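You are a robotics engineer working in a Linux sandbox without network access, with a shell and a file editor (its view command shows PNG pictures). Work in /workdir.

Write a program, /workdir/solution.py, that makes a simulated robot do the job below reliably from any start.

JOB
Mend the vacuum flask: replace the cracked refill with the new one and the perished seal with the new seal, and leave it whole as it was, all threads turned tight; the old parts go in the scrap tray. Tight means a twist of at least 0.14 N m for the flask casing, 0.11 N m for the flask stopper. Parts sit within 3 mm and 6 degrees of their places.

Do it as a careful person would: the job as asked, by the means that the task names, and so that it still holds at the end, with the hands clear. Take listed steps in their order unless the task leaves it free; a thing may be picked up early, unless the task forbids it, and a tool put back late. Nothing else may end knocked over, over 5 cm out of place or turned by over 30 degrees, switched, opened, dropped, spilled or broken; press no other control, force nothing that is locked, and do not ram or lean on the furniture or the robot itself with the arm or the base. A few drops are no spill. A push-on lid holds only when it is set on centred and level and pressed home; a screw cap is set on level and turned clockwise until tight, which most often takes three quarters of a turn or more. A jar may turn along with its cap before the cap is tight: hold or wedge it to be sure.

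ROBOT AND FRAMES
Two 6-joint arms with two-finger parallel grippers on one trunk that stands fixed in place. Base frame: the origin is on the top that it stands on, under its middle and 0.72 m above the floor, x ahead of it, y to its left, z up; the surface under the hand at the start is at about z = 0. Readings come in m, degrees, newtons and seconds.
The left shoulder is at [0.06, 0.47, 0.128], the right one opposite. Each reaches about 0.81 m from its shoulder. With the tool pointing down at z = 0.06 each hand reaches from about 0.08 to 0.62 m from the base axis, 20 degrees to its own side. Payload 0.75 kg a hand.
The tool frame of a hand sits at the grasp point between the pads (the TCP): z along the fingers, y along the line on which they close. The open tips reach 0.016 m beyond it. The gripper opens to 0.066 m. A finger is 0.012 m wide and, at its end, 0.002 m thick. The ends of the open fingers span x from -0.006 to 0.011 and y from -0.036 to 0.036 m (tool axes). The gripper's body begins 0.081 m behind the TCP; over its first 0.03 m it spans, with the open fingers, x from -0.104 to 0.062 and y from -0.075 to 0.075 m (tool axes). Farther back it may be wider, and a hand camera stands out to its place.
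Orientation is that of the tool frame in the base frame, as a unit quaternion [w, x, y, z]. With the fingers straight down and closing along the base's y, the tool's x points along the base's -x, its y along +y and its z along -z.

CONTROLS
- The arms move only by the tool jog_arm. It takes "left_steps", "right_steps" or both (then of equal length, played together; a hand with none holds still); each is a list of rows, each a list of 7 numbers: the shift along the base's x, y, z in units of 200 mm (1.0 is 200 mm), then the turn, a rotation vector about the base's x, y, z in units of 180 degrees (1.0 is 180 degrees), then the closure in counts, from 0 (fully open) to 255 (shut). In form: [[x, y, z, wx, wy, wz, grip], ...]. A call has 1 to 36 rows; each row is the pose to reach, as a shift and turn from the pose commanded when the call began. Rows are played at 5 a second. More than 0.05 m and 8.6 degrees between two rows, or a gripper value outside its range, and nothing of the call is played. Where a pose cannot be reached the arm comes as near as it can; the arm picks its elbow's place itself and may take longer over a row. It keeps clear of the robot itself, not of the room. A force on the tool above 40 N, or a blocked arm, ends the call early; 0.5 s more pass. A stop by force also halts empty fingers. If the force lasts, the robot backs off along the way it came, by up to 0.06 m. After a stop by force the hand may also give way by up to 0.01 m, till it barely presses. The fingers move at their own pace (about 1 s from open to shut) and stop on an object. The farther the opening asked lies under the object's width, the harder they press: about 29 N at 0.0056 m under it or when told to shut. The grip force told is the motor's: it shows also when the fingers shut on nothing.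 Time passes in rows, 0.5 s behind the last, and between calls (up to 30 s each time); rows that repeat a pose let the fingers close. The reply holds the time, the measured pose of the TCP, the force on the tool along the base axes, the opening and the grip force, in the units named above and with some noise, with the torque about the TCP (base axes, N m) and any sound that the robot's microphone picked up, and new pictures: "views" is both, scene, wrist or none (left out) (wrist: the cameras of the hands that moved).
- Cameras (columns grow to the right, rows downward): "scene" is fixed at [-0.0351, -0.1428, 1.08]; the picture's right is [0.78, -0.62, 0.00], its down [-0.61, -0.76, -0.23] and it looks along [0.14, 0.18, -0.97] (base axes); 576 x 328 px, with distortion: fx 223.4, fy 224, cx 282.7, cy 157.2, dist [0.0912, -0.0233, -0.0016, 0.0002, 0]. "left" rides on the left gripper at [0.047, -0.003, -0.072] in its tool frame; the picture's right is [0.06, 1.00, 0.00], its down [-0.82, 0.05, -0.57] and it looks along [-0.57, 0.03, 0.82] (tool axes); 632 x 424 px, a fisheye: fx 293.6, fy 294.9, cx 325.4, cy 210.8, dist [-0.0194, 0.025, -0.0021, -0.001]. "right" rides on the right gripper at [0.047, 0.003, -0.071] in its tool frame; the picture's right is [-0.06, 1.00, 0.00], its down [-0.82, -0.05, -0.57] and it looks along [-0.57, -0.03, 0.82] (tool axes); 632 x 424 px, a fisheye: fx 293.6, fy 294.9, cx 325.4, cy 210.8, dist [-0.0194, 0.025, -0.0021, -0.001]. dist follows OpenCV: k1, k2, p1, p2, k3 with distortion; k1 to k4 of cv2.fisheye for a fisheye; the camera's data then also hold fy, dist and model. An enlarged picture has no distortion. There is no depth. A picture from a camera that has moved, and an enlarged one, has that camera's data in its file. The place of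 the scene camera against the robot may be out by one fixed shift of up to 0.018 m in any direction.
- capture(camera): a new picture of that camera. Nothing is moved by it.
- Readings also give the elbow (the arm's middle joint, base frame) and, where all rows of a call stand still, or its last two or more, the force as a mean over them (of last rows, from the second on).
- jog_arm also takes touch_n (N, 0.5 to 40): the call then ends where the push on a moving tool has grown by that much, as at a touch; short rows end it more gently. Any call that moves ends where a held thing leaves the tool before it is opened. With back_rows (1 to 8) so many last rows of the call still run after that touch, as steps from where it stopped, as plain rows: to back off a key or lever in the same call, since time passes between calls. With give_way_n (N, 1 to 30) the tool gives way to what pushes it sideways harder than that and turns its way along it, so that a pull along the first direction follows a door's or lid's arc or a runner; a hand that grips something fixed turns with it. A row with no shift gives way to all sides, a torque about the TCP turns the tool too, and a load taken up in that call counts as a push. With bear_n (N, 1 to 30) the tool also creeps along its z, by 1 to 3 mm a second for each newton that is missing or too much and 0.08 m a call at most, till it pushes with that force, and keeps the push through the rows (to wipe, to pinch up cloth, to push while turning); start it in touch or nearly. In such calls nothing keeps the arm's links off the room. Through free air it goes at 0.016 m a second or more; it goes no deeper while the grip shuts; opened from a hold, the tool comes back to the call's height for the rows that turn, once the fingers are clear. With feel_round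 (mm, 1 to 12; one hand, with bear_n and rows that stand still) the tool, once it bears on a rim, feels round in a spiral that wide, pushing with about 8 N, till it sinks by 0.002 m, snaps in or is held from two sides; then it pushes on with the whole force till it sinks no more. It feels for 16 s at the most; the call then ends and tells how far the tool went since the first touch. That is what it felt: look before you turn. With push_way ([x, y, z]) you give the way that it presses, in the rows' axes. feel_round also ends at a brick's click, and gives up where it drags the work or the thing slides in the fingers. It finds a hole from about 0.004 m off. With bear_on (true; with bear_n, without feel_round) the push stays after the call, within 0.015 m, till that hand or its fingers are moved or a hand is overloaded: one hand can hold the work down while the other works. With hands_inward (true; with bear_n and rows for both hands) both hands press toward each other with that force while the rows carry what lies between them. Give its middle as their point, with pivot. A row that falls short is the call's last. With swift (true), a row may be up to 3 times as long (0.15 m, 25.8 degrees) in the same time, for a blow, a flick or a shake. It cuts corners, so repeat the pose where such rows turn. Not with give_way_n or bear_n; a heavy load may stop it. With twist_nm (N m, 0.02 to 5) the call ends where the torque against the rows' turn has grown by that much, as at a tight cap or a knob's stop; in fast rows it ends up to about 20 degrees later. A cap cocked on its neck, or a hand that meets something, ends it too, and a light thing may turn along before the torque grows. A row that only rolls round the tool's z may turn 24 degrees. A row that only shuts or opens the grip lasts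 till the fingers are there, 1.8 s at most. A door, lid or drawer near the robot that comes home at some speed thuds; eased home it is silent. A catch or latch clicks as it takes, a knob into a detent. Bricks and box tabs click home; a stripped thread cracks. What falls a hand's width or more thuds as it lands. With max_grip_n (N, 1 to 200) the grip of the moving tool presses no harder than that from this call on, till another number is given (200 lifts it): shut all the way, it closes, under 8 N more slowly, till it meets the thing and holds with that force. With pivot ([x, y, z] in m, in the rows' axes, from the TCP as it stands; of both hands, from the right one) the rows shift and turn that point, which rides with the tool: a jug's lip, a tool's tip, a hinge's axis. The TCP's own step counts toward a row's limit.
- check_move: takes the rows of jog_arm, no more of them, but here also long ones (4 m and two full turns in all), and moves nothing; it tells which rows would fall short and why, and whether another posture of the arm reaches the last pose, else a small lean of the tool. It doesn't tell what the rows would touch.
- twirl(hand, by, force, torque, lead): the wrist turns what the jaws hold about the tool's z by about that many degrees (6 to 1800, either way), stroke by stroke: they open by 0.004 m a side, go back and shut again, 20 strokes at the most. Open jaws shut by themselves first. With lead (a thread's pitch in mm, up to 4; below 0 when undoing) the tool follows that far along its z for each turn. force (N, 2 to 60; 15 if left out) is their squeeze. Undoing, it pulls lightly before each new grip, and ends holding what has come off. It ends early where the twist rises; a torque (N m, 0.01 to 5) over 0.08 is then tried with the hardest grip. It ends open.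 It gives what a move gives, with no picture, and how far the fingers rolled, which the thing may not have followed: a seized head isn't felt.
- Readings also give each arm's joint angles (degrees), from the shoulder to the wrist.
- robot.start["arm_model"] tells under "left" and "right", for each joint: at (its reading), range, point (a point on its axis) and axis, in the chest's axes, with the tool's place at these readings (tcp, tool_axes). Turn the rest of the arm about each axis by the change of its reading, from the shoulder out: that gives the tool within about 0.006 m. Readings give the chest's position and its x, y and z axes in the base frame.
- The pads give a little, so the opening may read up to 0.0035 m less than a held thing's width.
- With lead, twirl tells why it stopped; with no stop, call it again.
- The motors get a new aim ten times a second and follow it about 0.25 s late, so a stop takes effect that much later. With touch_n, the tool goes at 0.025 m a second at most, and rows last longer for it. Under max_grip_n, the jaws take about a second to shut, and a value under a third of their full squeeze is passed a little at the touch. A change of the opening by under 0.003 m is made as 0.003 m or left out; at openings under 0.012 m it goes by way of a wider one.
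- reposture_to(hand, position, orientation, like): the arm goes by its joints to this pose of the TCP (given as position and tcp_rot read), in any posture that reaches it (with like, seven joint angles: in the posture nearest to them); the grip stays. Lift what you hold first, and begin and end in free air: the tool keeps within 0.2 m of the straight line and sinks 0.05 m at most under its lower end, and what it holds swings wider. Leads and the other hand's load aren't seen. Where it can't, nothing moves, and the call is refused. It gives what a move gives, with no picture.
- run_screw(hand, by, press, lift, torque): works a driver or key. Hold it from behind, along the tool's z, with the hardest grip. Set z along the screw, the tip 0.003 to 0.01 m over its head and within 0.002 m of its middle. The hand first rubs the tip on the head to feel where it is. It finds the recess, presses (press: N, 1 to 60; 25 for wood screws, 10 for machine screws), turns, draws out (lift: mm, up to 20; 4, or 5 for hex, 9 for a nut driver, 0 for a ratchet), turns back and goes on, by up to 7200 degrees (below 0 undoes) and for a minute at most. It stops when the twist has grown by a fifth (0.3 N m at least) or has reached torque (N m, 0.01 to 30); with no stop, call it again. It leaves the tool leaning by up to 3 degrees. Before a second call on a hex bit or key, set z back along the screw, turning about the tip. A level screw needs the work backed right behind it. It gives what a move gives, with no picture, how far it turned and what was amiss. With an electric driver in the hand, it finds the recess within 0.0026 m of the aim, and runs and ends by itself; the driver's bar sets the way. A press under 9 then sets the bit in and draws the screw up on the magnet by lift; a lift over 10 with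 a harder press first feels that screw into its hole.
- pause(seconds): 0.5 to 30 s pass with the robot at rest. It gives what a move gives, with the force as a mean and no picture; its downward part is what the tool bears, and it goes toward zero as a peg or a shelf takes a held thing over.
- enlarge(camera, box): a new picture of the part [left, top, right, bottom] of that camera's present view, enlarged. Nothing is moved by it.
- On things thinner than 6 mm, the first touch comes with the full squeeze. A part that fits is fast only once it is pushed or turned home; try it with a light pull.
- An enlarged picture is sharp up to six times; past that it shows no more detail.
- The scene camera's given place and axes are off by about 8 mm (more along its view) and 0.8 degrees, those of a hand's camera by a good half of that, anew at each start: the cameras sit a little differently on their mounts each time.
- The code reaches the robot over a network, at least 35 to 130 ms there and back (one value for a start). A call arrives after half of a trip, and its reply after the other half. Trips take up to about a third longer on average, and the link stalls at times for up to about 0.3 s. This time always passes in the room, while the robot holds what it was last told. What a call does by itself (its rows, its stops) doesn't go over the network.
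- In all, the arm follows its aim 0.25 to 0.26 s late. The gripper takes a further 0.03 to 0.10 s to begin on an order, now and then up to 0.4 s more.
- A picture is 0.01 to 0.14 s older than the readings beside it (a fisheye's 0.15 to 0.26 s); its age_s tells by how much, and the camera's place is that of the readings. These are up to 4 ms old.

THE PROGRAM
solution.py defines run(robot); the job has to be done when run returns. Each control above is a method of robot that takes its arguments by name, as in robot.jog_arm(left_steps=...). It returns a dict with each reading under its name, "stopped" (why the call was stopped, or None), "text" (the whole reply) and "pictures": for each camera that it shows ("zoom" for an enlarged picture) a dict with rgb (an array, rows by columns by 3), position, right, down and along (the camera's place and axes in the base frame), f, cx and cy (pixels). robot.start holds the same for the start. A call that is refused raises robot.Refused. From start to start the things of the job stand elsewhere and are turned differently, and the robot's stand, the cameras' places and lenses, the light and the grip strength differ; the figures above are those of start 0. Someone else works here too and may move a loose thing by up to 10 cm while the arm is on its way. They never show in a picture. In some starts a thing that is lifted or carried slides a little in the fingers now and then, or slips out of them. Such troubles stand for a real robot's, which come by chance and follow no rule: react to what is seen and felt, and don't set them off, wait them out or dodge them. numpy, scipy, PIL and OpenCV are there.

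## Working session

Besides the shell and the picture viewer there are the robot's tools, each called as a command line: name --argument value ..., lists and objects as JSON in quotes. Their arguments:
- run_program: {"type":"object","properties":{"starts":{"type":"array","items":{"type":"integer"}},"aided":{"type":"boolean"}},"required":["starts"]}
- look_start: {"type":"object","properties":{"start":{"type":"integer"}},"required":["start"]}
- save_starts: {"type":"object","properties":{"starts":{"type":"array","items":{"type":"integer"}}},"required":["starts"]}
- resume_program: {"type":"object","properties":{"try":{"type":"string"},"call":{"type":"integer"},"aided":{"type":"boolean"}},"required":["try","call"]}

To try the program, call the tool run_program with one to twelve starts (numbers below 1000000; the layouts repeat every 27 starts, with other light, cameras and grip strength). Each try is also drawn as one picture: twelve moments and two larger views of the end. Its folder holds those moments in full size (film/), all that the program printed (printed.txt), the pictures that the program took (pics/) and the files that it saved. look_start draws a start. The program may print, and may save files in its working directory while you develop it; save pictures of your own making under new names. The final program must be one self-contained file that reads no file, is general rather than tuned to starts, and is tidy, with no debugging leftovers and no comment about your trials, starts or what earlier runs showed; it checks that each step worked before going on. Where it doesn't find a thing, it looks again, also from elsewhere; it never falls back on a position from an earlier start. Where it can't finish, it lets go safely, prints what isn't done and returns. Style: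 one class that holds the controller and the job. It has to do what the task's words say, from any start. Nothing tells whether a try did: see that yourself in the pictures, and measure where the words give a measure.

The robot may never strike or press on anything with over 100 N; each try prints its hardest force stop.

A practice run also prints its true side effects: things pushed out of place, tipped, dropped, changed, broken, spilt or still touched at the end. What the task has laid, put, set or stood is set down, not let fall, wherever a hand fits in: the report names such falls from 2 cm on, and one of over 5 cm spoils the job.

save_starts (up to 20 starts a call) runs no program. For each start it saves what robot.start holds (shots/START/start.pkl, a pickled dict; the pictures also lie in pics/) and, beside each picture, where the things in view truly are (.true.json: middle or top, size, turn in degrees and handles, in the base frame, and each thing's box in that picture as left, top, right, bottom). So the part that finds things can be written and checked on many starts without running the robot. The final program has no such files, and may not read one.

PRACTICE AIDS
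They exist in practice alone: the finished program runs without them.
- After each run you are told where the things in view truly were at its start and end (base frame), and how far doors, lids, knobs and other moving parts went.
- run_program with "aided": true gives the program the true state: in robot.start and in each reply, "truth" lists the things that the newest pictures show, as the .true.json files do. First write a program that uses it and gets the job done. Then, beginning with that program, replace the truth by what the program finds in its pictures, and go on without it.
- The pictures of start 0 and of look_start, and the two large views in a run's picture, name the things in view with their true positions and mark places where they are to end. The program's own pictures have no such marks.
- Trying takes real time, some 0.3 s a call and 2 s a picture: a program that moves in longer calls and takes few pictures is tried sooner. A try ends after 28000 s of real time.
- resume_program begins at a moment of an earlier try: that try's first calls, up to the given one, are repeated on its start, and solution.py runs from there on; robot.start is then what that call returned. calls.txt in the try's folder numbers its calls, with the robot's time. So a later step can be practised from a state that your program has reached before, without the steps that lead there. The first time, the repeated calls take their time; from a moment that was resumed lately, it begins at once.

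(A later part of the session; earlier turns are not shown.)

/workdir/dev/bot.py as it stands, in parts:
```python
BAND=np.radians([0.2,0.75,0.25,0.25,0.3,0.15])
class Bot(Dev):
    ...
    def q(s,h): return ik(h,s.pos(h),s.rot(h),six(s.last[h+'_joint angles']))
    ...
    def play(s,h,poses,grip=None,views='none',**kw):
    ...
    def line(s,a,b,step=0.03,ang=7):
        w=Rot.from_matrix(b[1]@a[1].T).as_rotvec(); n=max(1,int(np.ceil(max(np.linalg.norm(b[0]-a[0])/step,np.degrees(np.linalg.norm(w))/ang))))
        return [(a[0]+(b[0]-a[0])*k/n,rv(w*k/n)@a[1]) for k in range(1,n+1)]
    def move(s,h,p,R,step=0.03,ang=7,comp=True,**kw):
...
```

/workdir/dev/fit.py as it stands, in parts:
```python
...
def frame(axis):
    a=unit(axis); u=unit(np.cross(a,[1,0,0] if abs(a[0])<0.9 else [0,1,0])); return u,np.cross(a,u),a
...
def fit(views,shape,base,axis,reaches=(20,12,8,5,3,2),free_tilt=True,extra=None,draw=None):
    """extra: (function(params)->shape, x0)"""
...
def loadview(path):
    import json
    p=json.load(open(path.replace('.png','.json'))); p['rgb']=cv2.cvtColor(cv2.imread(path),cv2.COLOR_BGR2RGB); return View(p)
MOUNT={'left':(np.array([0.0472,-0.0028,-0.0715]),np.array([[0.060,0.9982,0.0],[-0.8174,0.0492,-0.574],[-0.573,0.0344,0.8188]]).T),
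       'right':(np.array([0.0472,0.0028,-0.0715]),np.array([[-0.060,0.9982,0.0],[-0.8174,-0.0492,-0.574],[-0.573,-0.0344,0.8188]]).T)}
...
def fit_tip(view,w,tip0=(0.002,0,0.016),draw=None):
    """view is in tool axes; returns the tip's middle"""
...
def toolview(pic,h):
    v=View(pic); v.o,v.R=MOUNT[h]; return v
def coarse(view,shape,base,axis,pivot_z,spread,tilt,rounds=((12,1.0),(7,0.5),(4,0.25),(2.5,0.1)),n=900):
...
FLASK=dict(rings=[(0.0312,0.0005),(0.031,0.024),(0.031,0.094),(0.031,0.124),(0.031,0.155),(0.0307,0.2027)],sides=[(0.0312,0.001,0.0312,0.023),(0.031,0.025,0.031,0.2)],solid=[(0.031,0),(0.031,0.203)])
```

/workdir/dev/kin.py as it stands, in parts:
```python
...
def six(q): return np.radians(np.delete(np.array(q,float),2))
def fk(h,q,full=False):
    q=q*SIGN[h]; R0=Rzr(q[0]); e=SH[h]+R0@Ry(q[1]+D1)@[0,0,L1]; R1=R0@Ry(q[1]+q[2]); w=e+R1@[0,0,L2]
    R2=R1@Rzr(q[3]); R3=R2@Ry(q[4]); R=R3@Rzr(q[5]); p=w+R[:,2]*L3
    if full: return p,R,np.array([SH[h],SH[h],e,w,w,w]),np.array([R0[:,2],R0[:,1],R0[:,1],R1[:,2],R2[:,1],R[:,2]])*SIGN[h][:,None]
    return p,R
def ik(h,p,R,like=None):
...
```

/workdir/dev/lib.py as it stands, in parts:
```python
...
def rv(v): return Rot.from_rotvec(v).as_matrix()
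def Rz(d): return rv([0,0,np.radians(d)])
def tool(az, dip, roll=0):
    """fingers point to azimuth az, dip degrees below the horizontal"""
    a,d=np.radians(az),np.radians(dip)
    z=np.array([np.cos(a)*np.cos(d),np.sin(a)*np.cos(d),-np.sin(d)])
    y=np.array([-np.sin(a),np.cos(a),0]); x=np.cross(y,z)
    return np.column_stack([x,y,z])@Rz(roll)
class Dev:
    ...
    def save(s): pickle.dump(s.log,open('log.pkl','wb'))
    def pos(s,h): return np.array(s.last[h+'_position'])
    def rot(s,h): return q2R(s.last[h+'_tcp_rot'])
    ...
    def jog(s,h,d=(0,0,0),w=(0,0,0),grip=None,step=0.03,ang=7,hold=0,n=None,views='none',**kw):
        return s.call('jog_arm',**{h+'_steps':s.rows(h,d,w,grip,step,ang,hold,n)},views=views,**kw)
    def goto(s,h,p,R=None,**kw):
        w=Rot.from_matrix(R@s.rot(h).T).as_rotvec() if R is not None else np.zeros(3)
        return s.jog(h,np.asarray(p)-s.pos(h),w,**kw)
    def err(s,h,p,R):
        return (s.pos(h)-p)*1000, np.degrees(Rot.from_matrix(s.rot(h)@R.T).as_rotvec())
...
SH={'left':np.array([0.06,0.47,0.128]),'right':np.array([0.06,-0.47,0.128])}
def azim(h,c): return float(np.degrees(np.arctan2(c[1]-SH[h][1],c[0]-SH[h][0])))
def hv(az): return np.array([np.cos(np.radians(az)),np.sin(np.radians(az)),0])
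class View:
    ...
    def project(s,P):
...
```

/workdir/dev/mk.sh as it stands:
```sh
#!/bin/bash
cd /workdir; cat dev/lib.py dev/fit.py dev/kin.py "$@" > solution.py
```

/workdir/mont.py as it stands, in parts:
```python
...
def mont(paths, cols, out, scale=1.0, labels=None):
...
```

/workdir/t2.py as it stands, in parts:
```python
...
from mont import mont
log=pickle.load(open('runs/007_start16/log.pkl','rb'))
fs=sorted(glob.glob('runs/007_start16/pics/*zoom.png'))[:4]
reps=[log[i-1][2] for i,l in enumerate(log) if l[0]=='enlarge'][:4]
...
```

View /workdir/v/009_start43.png

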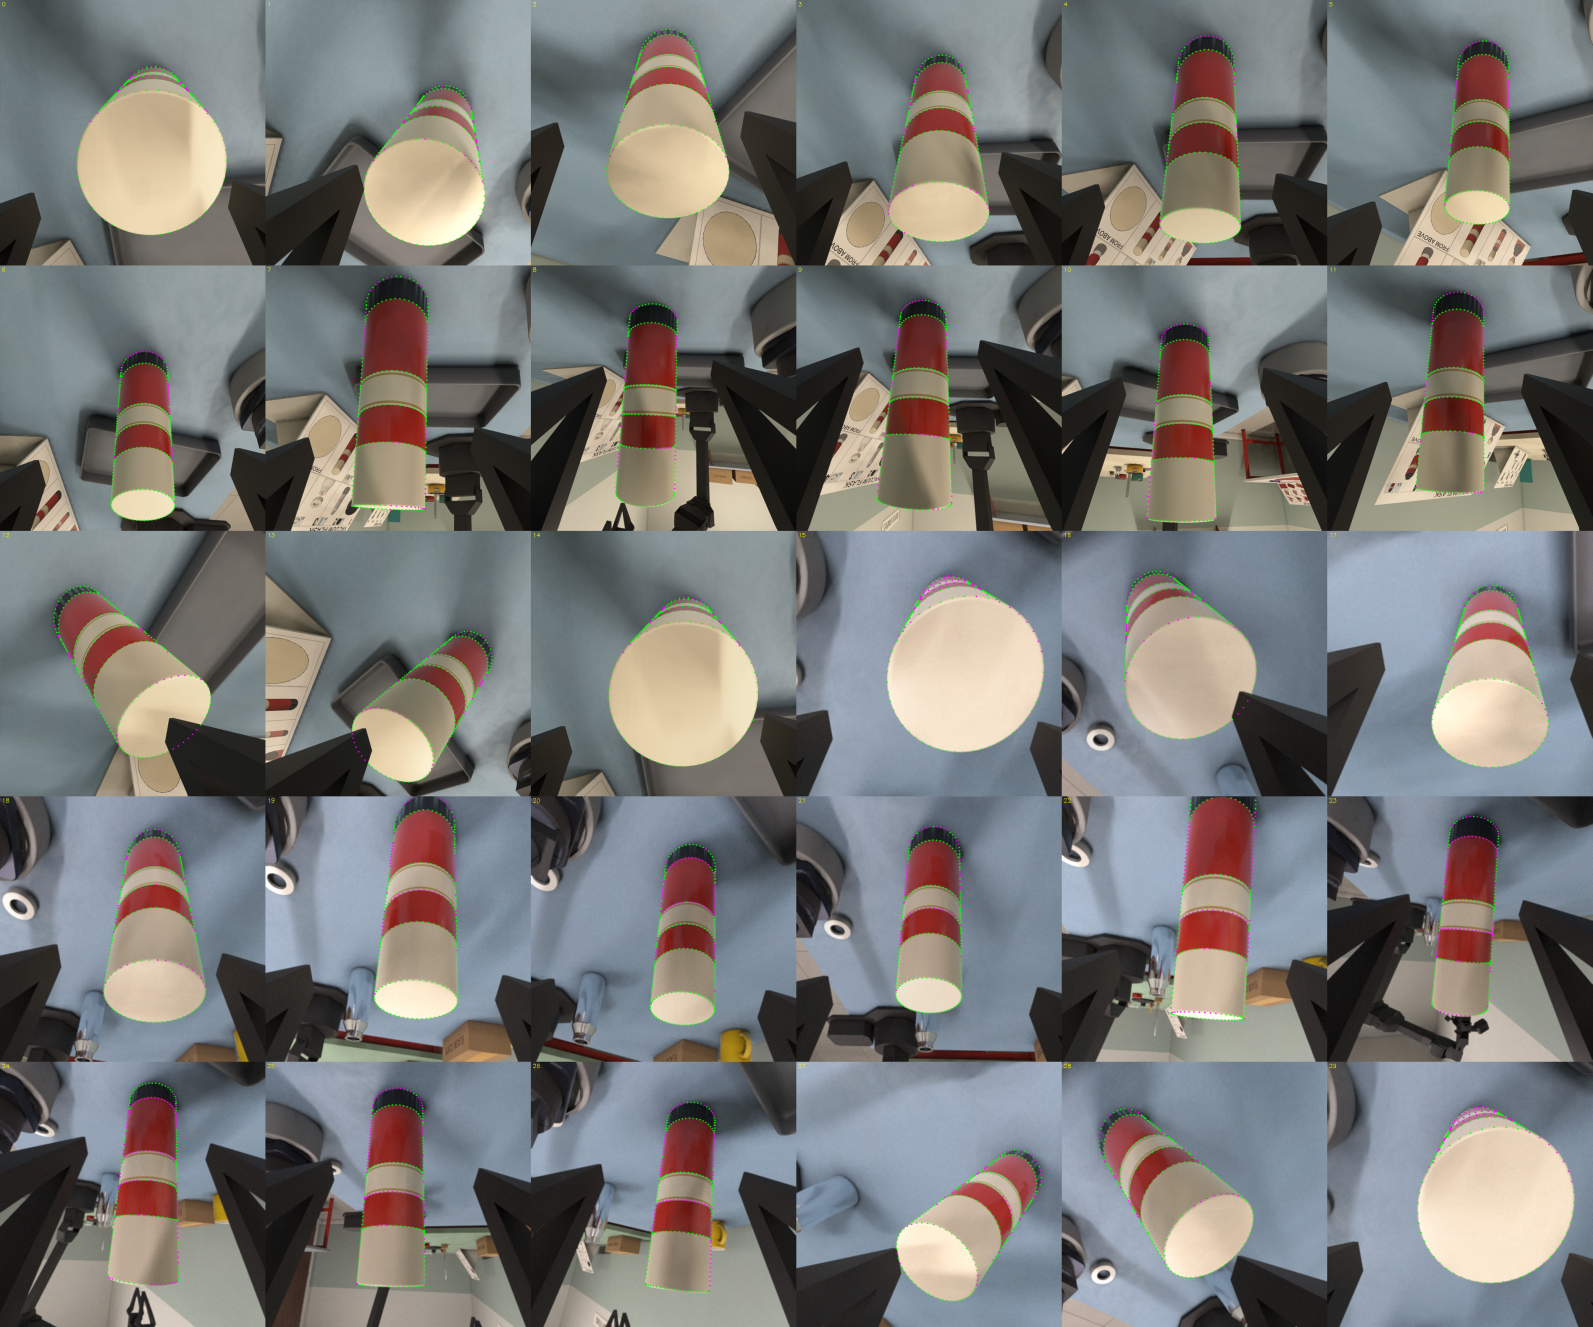

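```bash
cd /workdir; cat > t7.py <<'E'
for f in('lib','fit','kin','bot'): exec(open(f'dev/{f}.py').read())
np.set_printoptions(precision=2,suppress=True,linewidth=220,floatmode='fixed',sign=' ')
data=pickle.load(open('v/err.pkl','rb')); c=np.array([0.167,0.010,0])
def model(h,q,x):
    off,brot,bpos,comp,crot,trot,cpos=np.radians(x[:6]),np.radians(x[6:9]),x[9:12]*1e-3,np.radians(x[12:16]),np.radians(x[16:19]),np.radians(x[19:22]),x[22:25]*1e-3
    p,R,pts,ax=fk(h,q,True); g=np.array([0,0,-1.])
    el=pts[2]; w=pts[3]; com=[((SH[h]+el)/2,0.8),((el+w)/2,0.9),((w+p)/2,0.9)]
    tau=[sum(m*np.cross(cm-pts[j],g)@ax[j] for cm,m in com[k:]) for j,k in((1,0),(2,1),(3,2),(4,2))]
    qq=q+off; qq[1:5]+=comp*np.array(tau)
    p,R=fk(h,qq); Bm=rv(brot); p=Bm@(p-SH[h])+SH[h]+bpos; R=Bm@R@rv(trot)
    return p,R,crot,cpos
def res(x,h,D):
    out=[]
    for d in D:
        p,R,crot,cpos=model(h,d['q'],x); o=p+R@(MOUNT[h][0]+d['mount'][0]+cpos); Rc=R@rv(crot)@MOUNT[h][1]
        B=o+Rc@d['Bc']; A=Rc@d['Ac']
        out.append(np.r_[(B+A*0.12-c-[0,0,0.12])*1000,np.degrees(A[:2])*3])
    return np.array(out)
sets={'off':range(6),'off+cam':[*range(6),16,17,18],'off+cam+comp':[*range(6),*range(12,19)],'off+cam+brot':[*range(8),16,17,18],'off+cam+brot+bpos':[*range(8),9,10,11,16,17,18],'off+cam+trot':[*range(6),16,17,18,19,20],'off+cam+comp+brot':[*range(8),*range(12,19)],'all':range(25)}
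sd=np.array([3]*6+[2]*3+[5]*3+[3]*4+[0.5]*3+[3]*3+[0.7]*3)
for (run,h),D in data.items():
    if run.endswith('70'): continue
    for name,idx in sets.items():
        idx=list(idx)
        def f(y):
            x=np.zeros(25); x[idx]=y; return np.r_[res(x,h,D).ravel(),0.4*y/sd[idx]]
        s=least_squares(f,np.zeros(len(idx))); x=np.zeros(25); x[idx]=s.x
        print(run[-2:],h[0],f'{name:18s} rms',np.sqrt((res(x,h,D)**2).mean(0)),s.x if run.endswith('16') or name=='all' else '')
E
python3 t7.py
```

```text
16 r off                rms [ 0.90  0.82  1.61  0.62  0.67] [ 1.27  1.24 -0.91 -4.66  0.98 -0.64]
16 r off+cam            rms [ 0.88  0.83  1.51  0.34  0.35] [ 1.22  1.20 -0.90 -4.76  0.89 -1.59 -0.36  0.12  0.67]
16 r off+cam+comp       rms [ 0.70  0.51  0.34  0.56  0.53] [ 1.21  1.78 -1.48 -4.75  0.88 -1.47 -0.94  1.25 -4.57 -0.18 -0.35  0.12  0.53]
16 r off+cam+brot       rms [ 0.78  0.81  1.47  0.34  0.30] [ 1.22  0.01 -0.97 -4.75  1.00 -1.59 -1.23  0.22 -0.37  0.02  0.69]
16 r off+cam+brot+bpos  rms [ 0.25  0.28  0.21  0.26  0.33] [ 1.17 -0.24 -0.00 -4.72  0.93 -1.49 -0.48  0.04  0.78  5.23 -1.40 -0.37  0.15  0.60]
16 r off+cam+trot       rms [ 0.90  0.79  1.50  0.34  0.36] [ 1.24  1.18 -0.83 -4.77  0.84 -1.07  0.21 -0.08  0.11 -0.62  0.25]
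16 r off+cam+comp+brot  rms [ 0.50  0.47  0.28  0.29  0.49] [ 1.21  0.14 -1.51 -4.75  0.93 -1.46 -1.62  0.31 -0.92  1.24 -8.75  0.02 -0.36  0.06  0.55]
16 r all                rms [ 0.21  0.26  0.19  0.22  0.29] [ 0.83 -0.41 -0.29 -4.74  0.93 -0.48 -0.87  0.11  0.37  0.81  4.85 -0.48 -0.08  0.45 -2.12 -0.14  0.06  0.26  0.05 -0.48 -0.20 -0.48  0.37 -0.12  0.07]
16 l off                rms [ 0.89  0.84  1.11  0.40  0.42] [ 0.90 -0.73  0.93  1.09 -3.12  1.78]
16 l off+cam            rms [ 0.86  0.81  1.12  0.38  0.41] [ 0.96 -0.72  0.91  1.09 -3.12  1.32 -0.04 -0.00 -0.50]
16 l off+cam+comp       rms [ 0.80  0.54  0.37  0.48  0.50] [ 0.95 -1.11  1.27  1.11 -3.09  1.34  0.66 -0.67  1.88 -2.16 -0.06  0.03 -0.45]
16 l off+cam+brot       rms [ 0.77  0.81  1.10  0.36  0.44] [ 0.94 -0.19  0.95  1.12 -3.18  1.35 -0.49 -0.32  0.04  0.05 -0.64]
16 l off+cam+brot+bpos  rms [ 0.69  0.44  0.27  0.28  0.37] [ 0.89  0.10 -0.02  1.11 -2.89  1.46 -0.13 -0.18 -1.21  3.87 -1.27 -0.00 -0.01 -0.46]
16 l off+cam+trot       rms [ 0.86  0.59  1.11  0.25  0.36] [ 0.93 -0.66  0.71  1.10 -2.95  1.64 -0.04  0.89 -0.19 -0.04 -1.01]
16 l off+cam+comp+brot  rms [ 0.71  0.53  0.36  0.33  0.54] [ 0.93 -0.35  1.28  1.14 -3.12  1.36 -0.71 -0.34  0.65 -0.69  4.06 -2.17  0.01  0.05 -0.58]
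16 l all                rms [ 0.67  0.36  0.25  0.22  0.31] [ 0.62 -0.19  0.12  1.13 -2.84  0.90  0.04 -0.14 -0.28 -0.85  2.73 -0.09  0.19  0.00  1.41 -1.06 -0.08  0.30 -0.12  0.07 -0.47 -0.90  0.57  0.13 -0.08]
43 r off                rms [ 0.70  0.94  1.66  0.66  0.62] 
43 r off+cam            rms [ 0.71  0.80  1.54  0.36  0.43] 
43 r off+cam+comp       rms [ 0.59  0.54  0.29  0.52  0.62] 
43 r off+cam+brot       rms [ 0.64  0.80  1.52  0.36  0.41] 
43 r off+cam+brot+bpos  rms [ 0.22  0.32  0.25  0.34  0.43] 
43 r off+cam+trot       rms [ 0.74  0.72  1.54  0.36  0.44] 
43 r off+cam+comp+brot  rms [ 0.47  0.55  0.27  0.35  0.62] 
43 r all                rms [ 0.19  0.30  0.25  0.32  0.38] [ 0.81  0.05 -0.24 -4.71  0.88 -0.33 -0.41  0.14  0.36  0.81  4.83 -0.78 -0.13  0.48 -0.51 -1.20 -0.02  0.16 -0.03  0.39  0.03 -0.33  0.48  0.06 -0.32]
43 l off                rms [ 1.48  0.75  0.92  0.82  0.80] 
43 l off+cam            rms [ 0.81  0.63  1.11  0.52  0.49] 
43 l off+cam+comp       rms [ 0.77  0.52  0.37  0.52  0.66] 
43 l off+cam+brot       rms [ 0.77  0.61  1.11  0.54  0.52] 
43 l off+cam+brot+bpos  rms [ 0.59  0.50  0.30  0.50  0.45] 
43 l off+cam+trot       rms [ 0.81  0.63  1.12  0.52  0.49] 
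43 l off+cam+comp+brot  rms [ 0.72  0.51  0.38  0.49  0.68] 
43 l all                rms [ 0.59  0.46  0.29  0.51  0.39] [ 0.60 -0.39  0.13  1.13 -3.09  0.83  0.58  0.03 -0.27 -1.14  3.99  2.98 -0.02  0.08 -1.43  1.58 -0.02  0.43 -0.06 -0.17 -0.14 -0.83  0.24  0.07  0.80]
```

```bash
cd /workdir; cat > dev/e6.py <<'E'
def run(robot):
    b=Bot(robot); h='right'; rng=np.random.default_rng(3); out={}
    b.move(h,[0.3,-0.25,0.25],tool(45,90))
    def seq(name,fn):
        rng=np.random.default_rng(3); E=[]
        for k in range(7):
            p=np.array([0.28,-0.17,0.18])+rng.uniform(-1,1,3)*[0.04,0.04,0.06]; R=tool(54+rng.uniform(-10,10),90+rng.uniform(-3,3)); e=[]
            st={}
            for i in range(4):
                fn(p,R,i,st); a,r=b.err(h,p,R); e.append(np.r_[Rz(-54)@a,np.linalg.norm(r)])
            E.append(e)
        E=np.array(E); print(name); print(np.sqrt((E**2).mean(0)).round(2).tolist())
    def plain(p,R,i,st,hold=0,gain=0.7):
        if i: st['d']=st['d']+gain*(p-b.pos(h)); st['w']=st['w']+gain*Rot.from_matrix(R@b.rot(h).T).as_rotvec()
        else: st['d']=np.zeros(3); st['w']=np.zeros(3)
        end=(p+st['d'],rv(st['w'])@R); b.play(h,b.line(b.cmd[h],end)+[end]*hold)
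    def dither(p,R,i,st,amp=(1.3,-1.0,0.6,-0.3),gain=0.8):
        if i: st['d']=st['d']+gain*(p-b.pos(h)); st['w']=st['w']+gain*Rot.from_matrix(R@b.rot(h).T).as_rotvec()
        else: st['d']=np.zeros(3); st['w']=np.zeros(3)
        end=(p+st['d'],rv(st['w'])@R); q=ik(h,*end); sg=np.sign(ik(h,p,R)-b.q(h)); path=b.line(b.cmd[h],end)
        b.play(h,path+[fk(h,q+a*BAND*sg) for a in amp]+[end])
    def comp(p,R,i,st,gain=0.6,k=1.0):
        if i: st['d']=st['d']+gain*(p-b.pos(h)); st['w']=st['w']+gain*Rot.from_matrix(R@b.rot(h).T).as_rotvec()
        else: st['d']=np.zeros(3); st['w']=np.zeros(3)
        end=(p+st['d'],rv(st['w'])@R); q=ik(h,*end); sg=np.clip((ik(h,p,R)-b.q(h))/np.radians(0.15),-1,1); path=b.line(b.cmd[h],end)
        over=fk(h,q+k*BAND*sg)
        b.play(h,path[:-1]+[path[-1],over,over,end])
    seq('plain',plain); seq('plain hold5',lambda *a:plain(*a,hold=5)); seq('dither',dither); seq('dither2',lambda *a:dither(*a,amp=(1.6,1.6,-1.2,-1.2,0.8,0.8,-0.4)))
    seq('comp',comp); seq('comp0.7',lambda *a:comp(*a,k=0.7,gain=0.8))
    b.save()
E
dev/mk.sh dev/bot.py dev/e6.py
```

```text
(no output)
```

run_program --starts '[16]' --aided true

```text
start 16: the program ran to its end; ended at 285 s after 169 calls; force stops 0; side effects: none; picture: runs/010_start16/film.png
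truly, at the start (base frame, m): flask foot middle [0.167, 0.01, 0.018], turned -32.0 degrees; new refill middle [0.149, -0.287, 0.073], turned 69.0 degrees; new seal middle [0.011, -0.101, 0.006], turned 132.0 degrees; flask casing middle [0.167, 0.01, 0.103], turned -32.0 degrees; flask cup middle [0.167, 0.01, 0.179], turned -32.0 degrees; scrap tray top [0.14, 0.177, 0.004], turned -99.0 degrees; leaflet middle [0.396, 0.365, 0.133], turned -86.0 degrees; scrap tray middle [0.14, 0.177, 0.015], turned -99.0 degrees; carton of flask cups middle [0.54, -0.5, 0.045], turned -85.0 degrees; mug middle [0.55, -0.27, 0.048], turned 110.0 degrees
truly, at the end (base frame, m): flask foot middle [0.167, 0.01, 0.018], turned -32.0 degrees; new refill middle [0.149, -0.287, 0.073], turned 69.0 degrees; new seal middle [0.011, -0.101, 0.006], turned 132.0 degrees; flask casing middle [0.167, 0.01, 0.103], turned -32.0 degrees; flask cup middle [0.167, 0.01, 0.179], turned -32.0 degrees; scrap tray top [0.14, 0.177, 0.004], turned -99.0 degrees; leaflet middle [0.396, 0.365, 0.133], turned -86.0 degrees; mug middle [0.55, -0.27, 0.048], turned 110.0 degrees; scrap tray middle [0.14, 0.177, 0.015], turned -99.0 degrees; carton of flask cups middle [0.54, -0.5, 0.045], turned -85.0 degrees
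plain
[[1.91, 1.39, 4.95, 0.73], [0.49, 0.69, 1.76, 0.25], [0.44, 0.61, 1.3, 0.2], [0.71, 0.52, 1.04, 0.23]]
plain hold5
[[1.97, 1.12, 5.62, 0.87], [1.14, 0.57, 2.3, 0.36], [0.67, 0.31, 1.28, 0.3], [0.41, 0.36, 0.78, 0.21]]
dither
[[1.63, 0.84, 3.67, 0.49], [1.17, 0.26, 1.41, 0.32], [0.69, 0.35, 0.75, 0.26], [0.59, 0.65, 0.52, 0.29]]
dither2
[[1.41, 0.64, 3.66, 0.56], [0.61, 0.65, 1.78, 0.34], [0.4, 0.57, 0.88, 0.24], [0.59, 0.7, 0.55, 0.25]]
comp
[[1.61, 0.45, 3.94, 0.63], [0.98, 0.34, 1.14, 0.2], [0.83, 0.42, 1.39, 0.31], [0.53, 0.33, 0.95, 0.23]]
comp0.7
[[2.06, 0.88, 4.05, 0.6], [0.79, 0.55, 0.94, 0.32], [0.75, 0.63, 0.79, 0.3], [0.89, 0.47, 0.72, 0.27]]
```

```bash
cd /workdir; cat > dev/bot.py <<'E'
TIP=np.array([0.0025,0,0.016]); UP=np.array([0,0,1.])
PRIOR=np.r_[np.radians([1.5,0.7,0.7,3,3,2]),[0.004]*3,np.radians([0.3,0.3]),np.radians([0.5]*3)]
def true_pose(h,q,x):
    p,R=fk(h,q+x[:6]); B=rv([x[9],x[10],0]); return B@(p-SH[h])+SH[h]+x[6:9],B@R
def read_joints(h,p,R,x,like):
    B=rv([x[9],x[10],0]); q=ik(h,B.T@(np.asarray(p,float)-SH[h]-x[6:9])+SH[h],B.T@R,like+x[:6]); return None if q is None else q-x[:6]
def hull(shape,B,A):
    u,v,a=frame(A); r=max(p[0] for p in shape['solid'])
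    return [B+a*z+r*(u*np.cos(t)+v*np.sin(t)) for z in(shape['solid'][0][1],shape['solid'][-1][1]) for t in np.arange(8)*np.pi/4]
OUT=open('out.txt','w')
def say(*a): print(*a,file=OUT,flush=True)
class Bot(Dev):
    def __init__(s,robot,state=None):
        super().__init__(robot); s.x={h:np.zeros(14) for h in SH}; s.mount={h:np.zeros(3) for h in SH}; s.obs={h:[] for h in SH}; s.k=0
        if state: s.x,s.mount,s.g=({h:(np.array(v) if k<2 else v) for h,v in d.items()} for k,d in enumerate(state))
    def state(s): return [{h:np.round(v,5).tolist() for h,v in d.items()} for d in(s.x,s.mount,s.g)]
    def call(s,name,**kw):
        r=super().call(name,**kw)
        odd=[x for x in r['text'].split('\n') if not x.startswith(('left_','right_','chest','time_s','left joints','right joints','truth')) and 'times; it has' not in x and x.strip()]
        if odd: say(f'   !! [{len(s.log)}]',name,odd)
        return r
    def show(s,h,tag=''):
        L=s.last; p,R=s.pose(h)
        say(f"[{len(s.log)}] {tag} t={L['time_s']} {h[0]} tip={((p+R@TIP)*1000).round(1)} z={R[:,2].round(3)} F={L[h+'_ft_force']} T={L[h+'_wrist_torque']} o={L[h+'_opening']} gf={L[h+'_grip_force']} roll={L[h+'_joint angles'][6]}")
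    def tr(s,*names):
        for n,t in s.truth.items():
            if any(a in n for a in names): say('   T',n,t['centre'],'yaw',t['yaw'],'tilt',t['tilt'],t['size'],t['foot_top_z'])
    def q(s,h): return ik(h,s.pos(h),s.rot(h),six(s.last[h+'_joint angles']))
    def pose(s,h): return true_pose(h,s.q(h),s.x[h])
    def go(s,h,p,R,tol=None,tries=6,**kw):
        P,Q=fk(h,read_joints(h,p,R,s.x[h],s.q(h))); r=s.goto(h,P,Q,**kw)
        if tol:
            for k in range(tries):
                d=P-s.pos(h); w=Rot.from_matrix(Q@s.rot(h).T).as_rotvec()
                if np.linalg.norm(d)<tol and np.linalg.norm(w)<0.012: break
                r=s.jog(h,0.7*d,0.7*w)
        return r
    def tip(s,h,p,R,**kw): return s.go(h,np.asarray(p)-R@TIP,R,**kw)
    def campose(s,h,q,x):
        p,R=true_pose(h,q,x); return p+R@(MOUNT[h][0]+s.mount[h]),R@rv(x[11:14])@MOUNT[h][1]
    def nominal(s,h):
        v=View(dict(position=[0,0,0],right=[1,0,0],down=[0,1,0],along=[0,0,1],f=293.6,fy=294.9,cx=325.4,cy=210.8,dist=[-0.0194,0.025,-0.0021,-0.001],model='fisheye'))
        v.o,v.R=s.campose(h,s.q(h),s.x[h]); return v
    def zoom(s,h,pts,margin=20):
        s.call('pause',seconds=0.5)
        n=s.nominal(h); q=n.project(np.array(pts)); lo=np.maximum(q.min(0)-margin,0); hi=np.minimum(q.max(0)+margin,[632,424])
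        v=View(s.call('enlarge',camera=h,box=[int(lo[0]),int(lo[1]),int(hi[0]),int(hi[1])])['pictures']['zoom']); v.o,v.R=n.o,n.R; return v
    def calibrate(s,h):
        pic=s.call('enlarge',camera=h,box=[170,90,480,290])['pictures']['zoom']
        tip,r,inl,sc=fit_tip(toolview(pic,h),s.last[h+'_opening'])
        s.mount[h]=TIP-tip; say('calib',h,(s.mount[h]*1000).round(1),r.round(2),inl)
    def learn(s,h,shape,c,spread=0.008,tilt=3):
        """calibrate on an upright thing whose place is known"""
        v=s.zoom(h,hull(shape,c,UP),35); top=shape['solid'][-1][1]
        B,A=coarse(v,shape,c,UP,top,spread,tilt); dr=[]
        B,A,info=fit([v],shape,B,A,reaches=(8,5,3,2),draw=dr); s.k+=1; cv2.imwrite(f'fit{s.k:02d}.png',dr[0])
        s.obs[h].append((s.q(h),(B-v.o)@v.R,A@v.R,np.array(c),top))
        def res(x):
            out=[x/PRIOR]
            for k,(q,Bc,Ac,c,top) in enumerate(s.obs[h]):
                o,R=s.campose(h,q,x); a=R@Ac; w=3 if k==len(s.obs[h])-1 else 1
                out+=[w*(o+R@Bc+a*top*0.8-c-UP*top*0.8)/0.0007,w*a[:2]/0.004]
            return np.concatenate(out)
        s.x[h]=least_squares(res,s.x[h],x_scale=PRIOR).x
        say('learn',h,((B+A*top-c-UP*top)*1000).round(1),np.degrees(A[:2]).round(2),round(info['inl'],2))
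    def grip(s,h,g,**kw):
        r=s.jog(h,grip=g,hold=2,**kw); s.show(h,f'grip{g}'); return r
    def snap(s,*cams):
        for c in cams: s.call('capture',camera=c)
E
cat > dev/e7.py <<'E'
def run(robot):
    b=Bot(robot); c=np.array(b.truth['flask casing']['centre']); c[2]=0
    W,H='right','left'
    for h in SH: b.calibrate(h)
    az=azim(W,c); R=tool(az,90); azh=azim(H,c)
    b.tip(W,c-0.04*hv(az)+[0,0,0.27],R); b.learn(W,FLASK,c)
    b.tip(W,c+[0,0,0.225],R,tol=0.001); b.learn(W,FLASK,c,0.003,1)
    b.tip(W,c+[0,0,0.21],R,tol=0.0006); b.learn(W,FLASK,c,0.002,0.5)
    b.tip(W,c+[0,0,0.21],R,tol=0.0006); b.show(W)
    b.tip(W,c+[0,0,0.19],R,tol=0.001,step=0.01); b.show(W)
    b.snap(W); b.tr('flask')
    b.tip(W,c+[0,0,0.14],R,tol=0.001,step=0.01); b.show(W)
    b.snap(W); b.tr('flask')
    Rh=tool(azh,42)
    b.tip(H,c-0.3*hv(azh)+[0,0,0.3],tool(azh,75))
    b.tip(H,c-0.13*hv(azh)+[0,0,0.12],Rh); b.learn(H,FLASK,c)
    b.tip(H,c-0.06*hv(azh)+[0,0,0.04],Rh,tol=0.001); b.learn(H,FLASK,c,0.003,1)
    b.tip(H,c-0.03*hv(azh)+[0,0,0.014],Rh,tol=0.001); b.show(H); b.snap(H,'scene')
    print(b.state(),len(b.log)); b.save()
E
dev/mk.sh dev/bot.py dev/e7.py
```

```text
(no output)
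```

run_program --starts '[6]' --aided true

```text
start 6: the program ran to its end; ended at 49 s after 58 calls; force stops 0; side effects: vac casing is still touched; picture: runs/011_start6/film.png
truly, at the start (base frame, m): flask foot middle [0.261, -0.201, 0.018], turned -80.0 degrees; new refill middle [0.036, -0.119, 0.073], turned 7.0 degrees; new seal middle [0.146, -0.128, 0.006], turned 79.0 degrees; flask casing middle [0.261, -0.201, 0.103], turned -80.0 degrees; flask cup middle [0.261, -0.201, 0.179], turned -80.0 degrees; scrap tray top [0.052, 0.253, 0.004], turned -110.0 degrees; mug middle [0.5, -0.32, 0.048], turned 110.0 degrees; leaflet middle [0.371, 0.253, 0.133], turned -105.0 degrees; carton of flask cups middle [0.49, -0.55, 0.045], turned -85.0 degrees
truly, at the end (base frame, m): flask foot middle [0.264, -0.205, 0.02], turned -78.0 degrees; new refill middle [0.036, -0.119, 0.073], turned 7.0 degrees; new seal middle [0.146, -0.128, 0.006], turned 79.0 degrees; flask casing middle [0.268, -0.207, 0.104], turned -78.0 degrees; flask cup middle [0.271, -0.21, 0.18], turned -78.0 degrees; scrap tray top [0.052, 0.253, 0.004], turned -110.0 degrees; mug middle [0.5, -0.32, 0.048], turned 110.0 degrees; carton of flask cups middle [0.49, -0.55, 0.045], turned -85.0 degrees; leaflet middle [0.371, 0.253, 0.133], turned -105.0 degrees
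[{'left': [0.02279, 0.00298, -0.00115, -0.03472, -0.00986, 0.02187, -0.00016, -0.00212, -0.00117, 0.00013, 0.00152, -0.00449, 0.00066, -0.00117], 'right': [-0.01966, 0.00029, 0.002, 0.02622, 0.01794, -0.0031, 0.00075, -0.00128, -1e-05, 0.00042, 0.00066, -0.00151, 8e-05, 7e-05]}, {'left': [0.00067, -0.00106, -0.00539], 'right': [-0.00663, 0.0028, -0.00086]}, {'left': 0, 'right': 0}] 58
```

```bash
cd /workdir; cat > look.sh <<'E'
#!/bin/bash
# look.sh run cols scale files...
cd /workdir; r=$1; c=$2; s=$3; shift 3
python3 - "$r" "$c" "$s" "$@" <<'P'
import sys,glob
from mont import mont
r,c,s=sys.argv[1:4]; fs=[f for p in sys.argv[4:] for f in sorted(glob.glob(f'runs/{r}/{p}'))]
mont(fs,int(c),'v/a.png',float(s),labels=[f.split('/')[-1] for f in fs])
P
E
chmod +x look.sh; cat runs/011_start6/out.txt; ls runs/011_start6/pics/*.png | xargs -n1 basename | tr '\n' ' '; ./look.sh 011_start6 4 0.6 'fit0[2-5].png' 'pics/0[1-9]*_[rls]*.png'
```

```text
calib left [ 0.7 -1.1 -5.4] [-0.19  0.28] 0.8676470588235294
calib right [-6.6  2.8 -0.9] [0.42 0.04] 0.8823529411764706
learn right [3.4 4.8 1.4] [-2.    0.04] 0.89
learn right [-0.1  0.4 -0.3] [-0.05  0.  ] 0.72
learn right [-0.1 -0.   0.3] [0.05 0.01] 0.71
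[28]  t=22.1 r tip=[ 260.7 -200.9  210.5] z=[-0.002 -0.001 -1.   ] F=[-1.3, -1.6, -3.0] T=[-0.05, -0.01, 0.01] o=0.066 gf=0.2 roll=0.5
[32]  t=25.7 r tip=[ 261.2 -200.4  190.7] z=[ 0.003  0.006 -1.   ] F=[0.1, 1.6, 1.0] T=[0.01, -0.05, 0.03] o=0.066 gf=0.1 roll=0.5
   !! [33] capture ['taken']
   T flask foot [0.261, -0.201, 0.018] yaw -80.0 tilt 0 [0.062, 0.062, 0.036] [0.0, 0.036]
   T flask casing [0.261, -0.201, 0.103] yaw -80.0 tilt 0 [0.062, 0.062, 0.158] [0.024, 0.182]
   T flask cup [0.261, -0.201, 0.179] yaw -80.0 tilt 0 [0.062, 0.062, 0.048] [0.155, 0.203]
   T carton of flask cups [0.49, -0.55, 0.045] yaw -85.0 tilt 0 [0.2, 0.13, 0.09] [0.0, 0.09]
[35]  t=28.4 r tip=[ 260.7 -201.2  139.6] z=[-0.004 -0.002 -1.   ] F=[0.5, -0.7, -0.2] T=[0.06, -0.04, 0.02] o=0.066 gf=0.0 roll=0.3
   !! [36] capture ['taken']
   T flask foot [0.261, -0.201, 0.018] yaw -80.0 tilt 0 [0.062, 0.062, 0.036] [0.0, 0.036]
   T flask casing [0.261, -0.201, 0.103] yaw -80.0 tilt 0 [0.062, 0.062, 0.158] [0.024, 0.182]
   T flask cup [0.261, -0.201, 0.179] yaw -80.0 tilt 0 [0.062, 0.062, 0.048] [0.155, 0.203]
   T carton of flask cups [0.49, -0.55, 0.045] yaw -85.0 tilt 0 [0.2, 0.13, 0.09] [0.0, 0.09]
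learn left [13.   7.2  0. ] [ 0.96 -0.07] 0.64
learn left [1.7 0.7 0. ] [-0.04 -0.06] 0.6
[56]  t=49.2 l tip=[ 254.1 -173.    13.6] z=[ 0.216 -0.715 -0.665] F=[0.1, 7.1, 1.4] T=[-1.33, -0.06, -0.08] o=0.066 gf=0.1 roll=-1.3
   !! [57] capture ['taken']
   !! [58] capture ['taken']
000_left.png 000_right.png 000_scene.png 001_zoom.png 002_zoom.png 005_zoom.png 016_zoom.png 026_zoom.png 037_right.png 041_right.png 046_zoom.png 056_zoom.png 065_left.png 066_scene.png 
```

View /workdir/v/a.png

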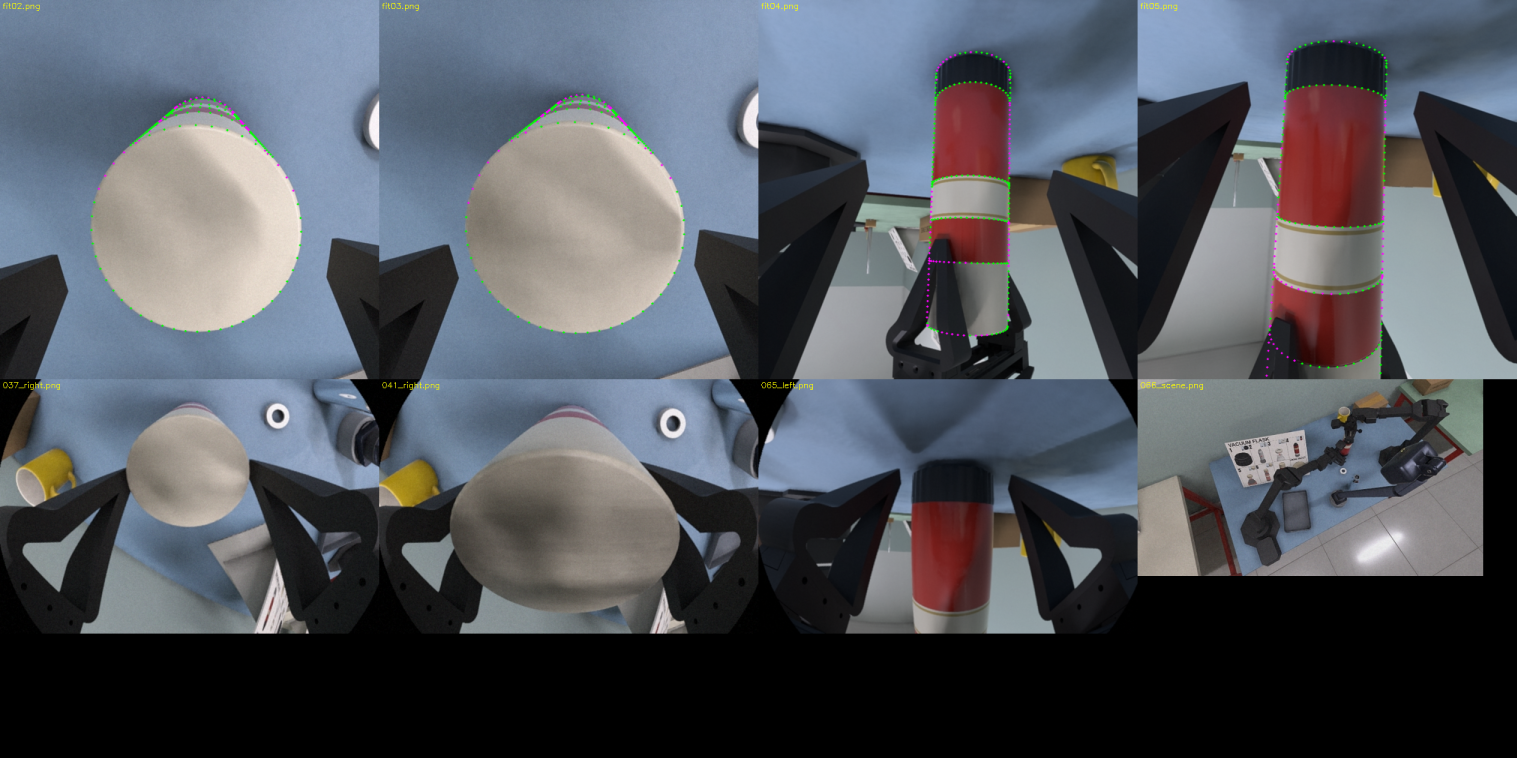

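```bash
cd /workdir; cat > t8.py <<'E'
for f in('lib','fit','kin','bot'): exec(open(f'dev/{f}.py').read())
import glob
from mont import mont
log=pickle.load(open('runs/007_start16/log.pkl','rb')); fs=iter(sorted(glob.glob('runs/007_start16/pics/*zoom.png')))
X={'right':np.r_[np.radians([1.17,-0.24,0,-4.72,0.93,-1.49]),0.00078,0.00523,-0.0014,np.radians([-0.48,0.04,-0.37,0.15,0.6])],
   'left':np.r_[np.radians([0.89,0.1,-0.02,1.11,-2.89,1.46]),-0.00121,0.00387,-0.00127,np.radians([-0.13,-0.18,0,0,-0.46])]}
ims=[]
for n,kw,rep,_ in log:
    if n=='jog_arm': last=rep
    if n!='enlarge': continue
    f=next(fs)
    if f[-12:-9] not in('021','028'): continue
    v=loadview(f); q={h:six(last[h+'_joint angles']) for h in SH}
    p,R=true_pose('left',q['left'],X['left']); v.o=p+R@(MOUNT['left'][0]+[-0.0035,-0.0058,0.004]); v.R=R@rv(X['left'][11:])@MOUNT['left'][1]
    p,R=true_pose('right',q['right'],X['right'])
    im=(np.power(cv2.imread(f)/255.,0.5)*255).astype(np.uint8); S=1.5; im=cv2.resize(im,None,fx=S,fy=S)
    side=f[-12:-9]=='021'
    def P(a,z): return tuple(np.int32(S*v.project(p+R@([a,0,z] if side else [0,a,z]))))
    for a in range(-120,81,20):
        cv2.line(im,P(a/1e3,0.02),P(a/1e3,-0.24),(0,0,255) if a==0 else (0,200,0),1); cv2.putText(im,str(a),P(a/1e3,0.025),0,0.4,(255,0,0),1)
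    for z in range(-240,21,20):
        cv2.line(im,P(-0.12,z/1e3),P(0.08,z/1e3),(0,0,255) if z==0 else (0,200,0),1); cv2.putText(im,str(z),P(0.085,z/1e3),0,0.4,(255,0,0),1)
    for sg in(1,-1): cv2.circle(im,tuple(np.int32(S*v.project(p+R@(TIP+[0,sg*0.033,0])))),3,(0,255,255),-1)
    ims.append(im[120:,150:])
mont(ims,2,'v/a.png')
E
python3 t8.py
```

```text
(no output)
```

View /workdir/v/a.png

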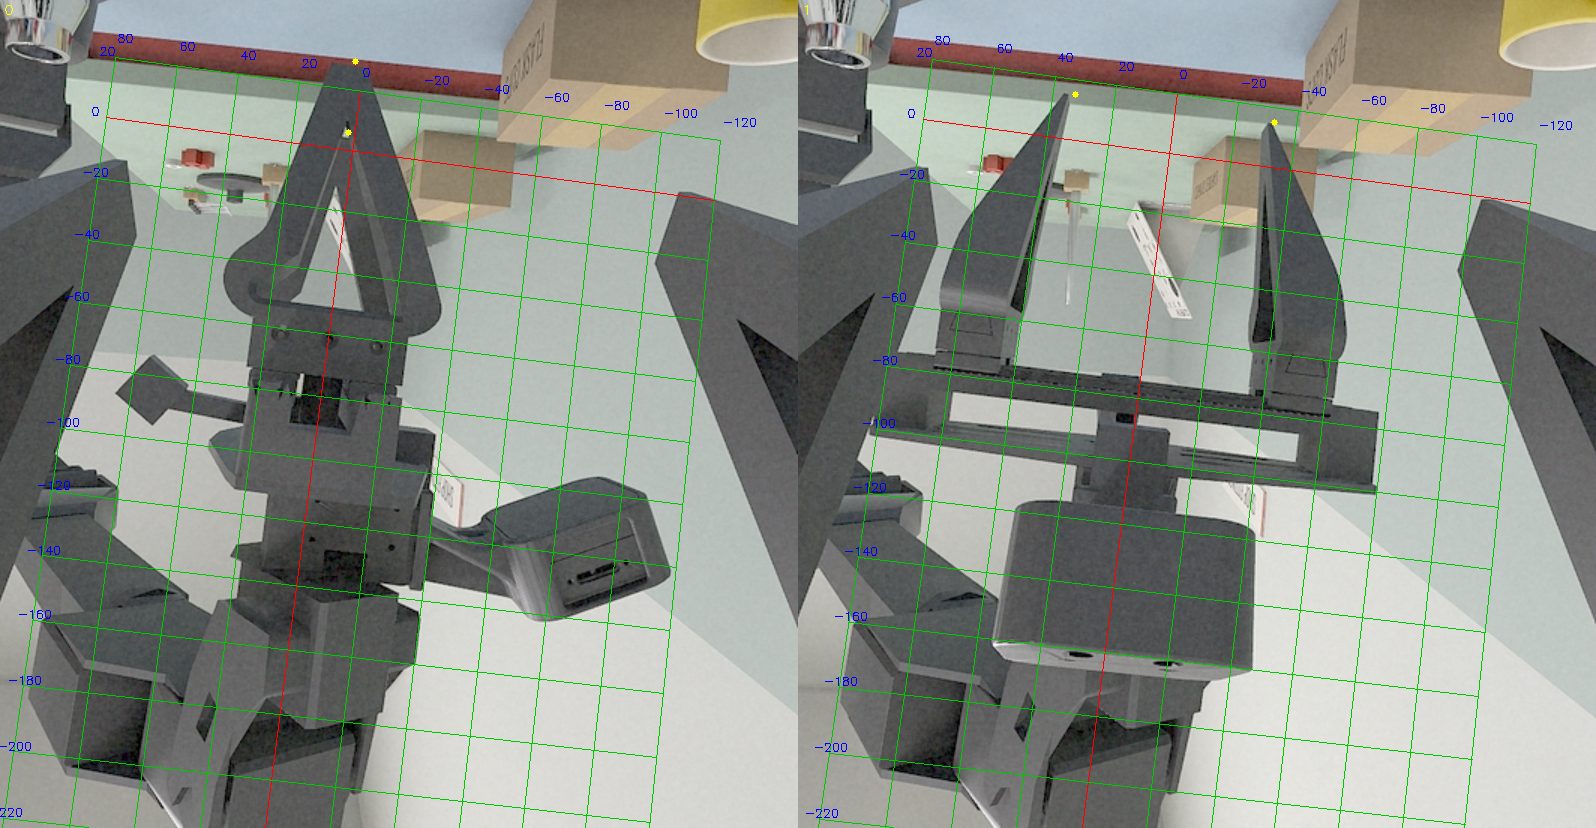

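```bash
cd /workdir; cat >> dev/bot.py <<'E'
def roll_rows(b,h,deg,dz=0.0,step=10,hold=0,grip=None):
    a=b.pose(h)[1][:,2]; a=b.rot(h)[:,2]; n=int(np.ceil(abs(deg)/step)); g=b.g[h]=b.g[h] if grip is None else grip
    rows=[[0,0,float(dz*k/n/0.2),*map(float,a*deg*k/n/180),g] for k in range(1,n+1)]
    return rows+[rows[-1]]*hold
def roll(b,h,deg,dz=0.0,step=10,hold=0,**kw):
    r=b.call('jog_arm',**{h+'_steps':roll_rows(b,h,deg,dz,step,hold)},views='wrist',**kw); b.show(h,f'roll{deg}'); return r
E
cat > dev/s6.py <<'E'
STATE=[{'left': [0.02279, 0.00298, -0.00115, -0.03472, -0.00986, 0.02187, -0.00016, -0.00212, -0.00117, 0.00013, 0.00152, -0.00449, 0.00066, -0.00117], 'right': [-0.01966, 0.00029, 0.002, 0.02622, 0.01794, -0.0031, 0.00075, -0.00128, -1e-05, 0.00042, 0.00066, -0.00151, 8e-05, 7e-05]}, {'left': [0.00067, -0.00106, -0.00539], 'right': [-0.00663, 0.0028, -0.00086]}, {'left': 0, 'right': 0}]
W,H='right','left'; C=np.array([0.261,-0.201,0])
E
cat > dev/e8.py <<'E'
def run(robot):
    b=Bot(robot,STATE)
    b.grip(W,255,views='wrist'); b.tr('flask ')
    roll(b,W,-30,step=5); b.tr('flask ')
    roll(b,W,-30,step=5,bear_n=10); b.tr('flask ')
    roll(b,W,-30,step=5,bear_n=20); b.tr('flask ')
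    roll(b,W,-30,step=5,bear_n=30); b.tr('flask ')
    b.call('pause',seconds=1); b.show(W)
    b.save()
E
sed -i "s/if any(a in n for a in names): say/if any(a in n for a in names) and 'carton' not in n: say/; s/and x.strip()\]/and x.strip() and x!='taken']/" dev/bot.py
dev/mk.sh dev/bot.py dev/s6.py dev/e8.py
```

```text
(no output)
```

resume_program --try "runs/011_start6" --call 35 --aided true

```text
start 6: the program ran to its end; ended at 39 s after 6 calls; force stops 0; side effects: vac casing is still touched; picture: runs/012_start6/film.png
truly, at the start (base frame, m): flask foot middle [0.261, -0.201, 0.018], turned -80.0 degrees; new refill middle [0.036, -0.119, 0.073], turned 7.0 degrees; new seal middle [0.146, -0.128, 0.006], turned 79.0 degrees; flask casing middle [0.261, -0.201, 0.103], turned -80.0 degrees; flask cup middle [0.261, -0.201, 0.179], turned -80.0 degrees; scrap tray top [0.052, 0.253, 0.004], turned -110.0 degrees; mug middle [0.5, -0.32, 0.048], turned 110.0 degrees; leaflet middle [0.371, 0.253, 0.133], turned -105.0 degrees; carton of flask cups middle [0.49, -0.55, 0.045], turned -85.0 degrees
truly, at the end (base frame, m): flask foot middle [0.271, -0.194, 0.018], turned 37.0 degrees; new refill middle [0.036, -0.119, 0.073], turned 7.0 degrees; new seal middle [0.146, -0.128, 0.006], turned 79.0 degrees; flask casing middle [0.271, -0.194, 0.103], turned 37.0 degrees; flask cup middle [0.271, -0.194, 0.179], turned 37.0 degrees; scrap tray top [0.052, 0.253, 0.004], turned -110.0 degrees; mug middle [0.5, -0.32, 0.048], turned 110.0 degrees; leaflet middle [0.371, 0.253, 0.133], turned -105.0 degrees; carton of flask cups middle [0.49, -0.55, 0.045], turned -85.0 degrees
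```

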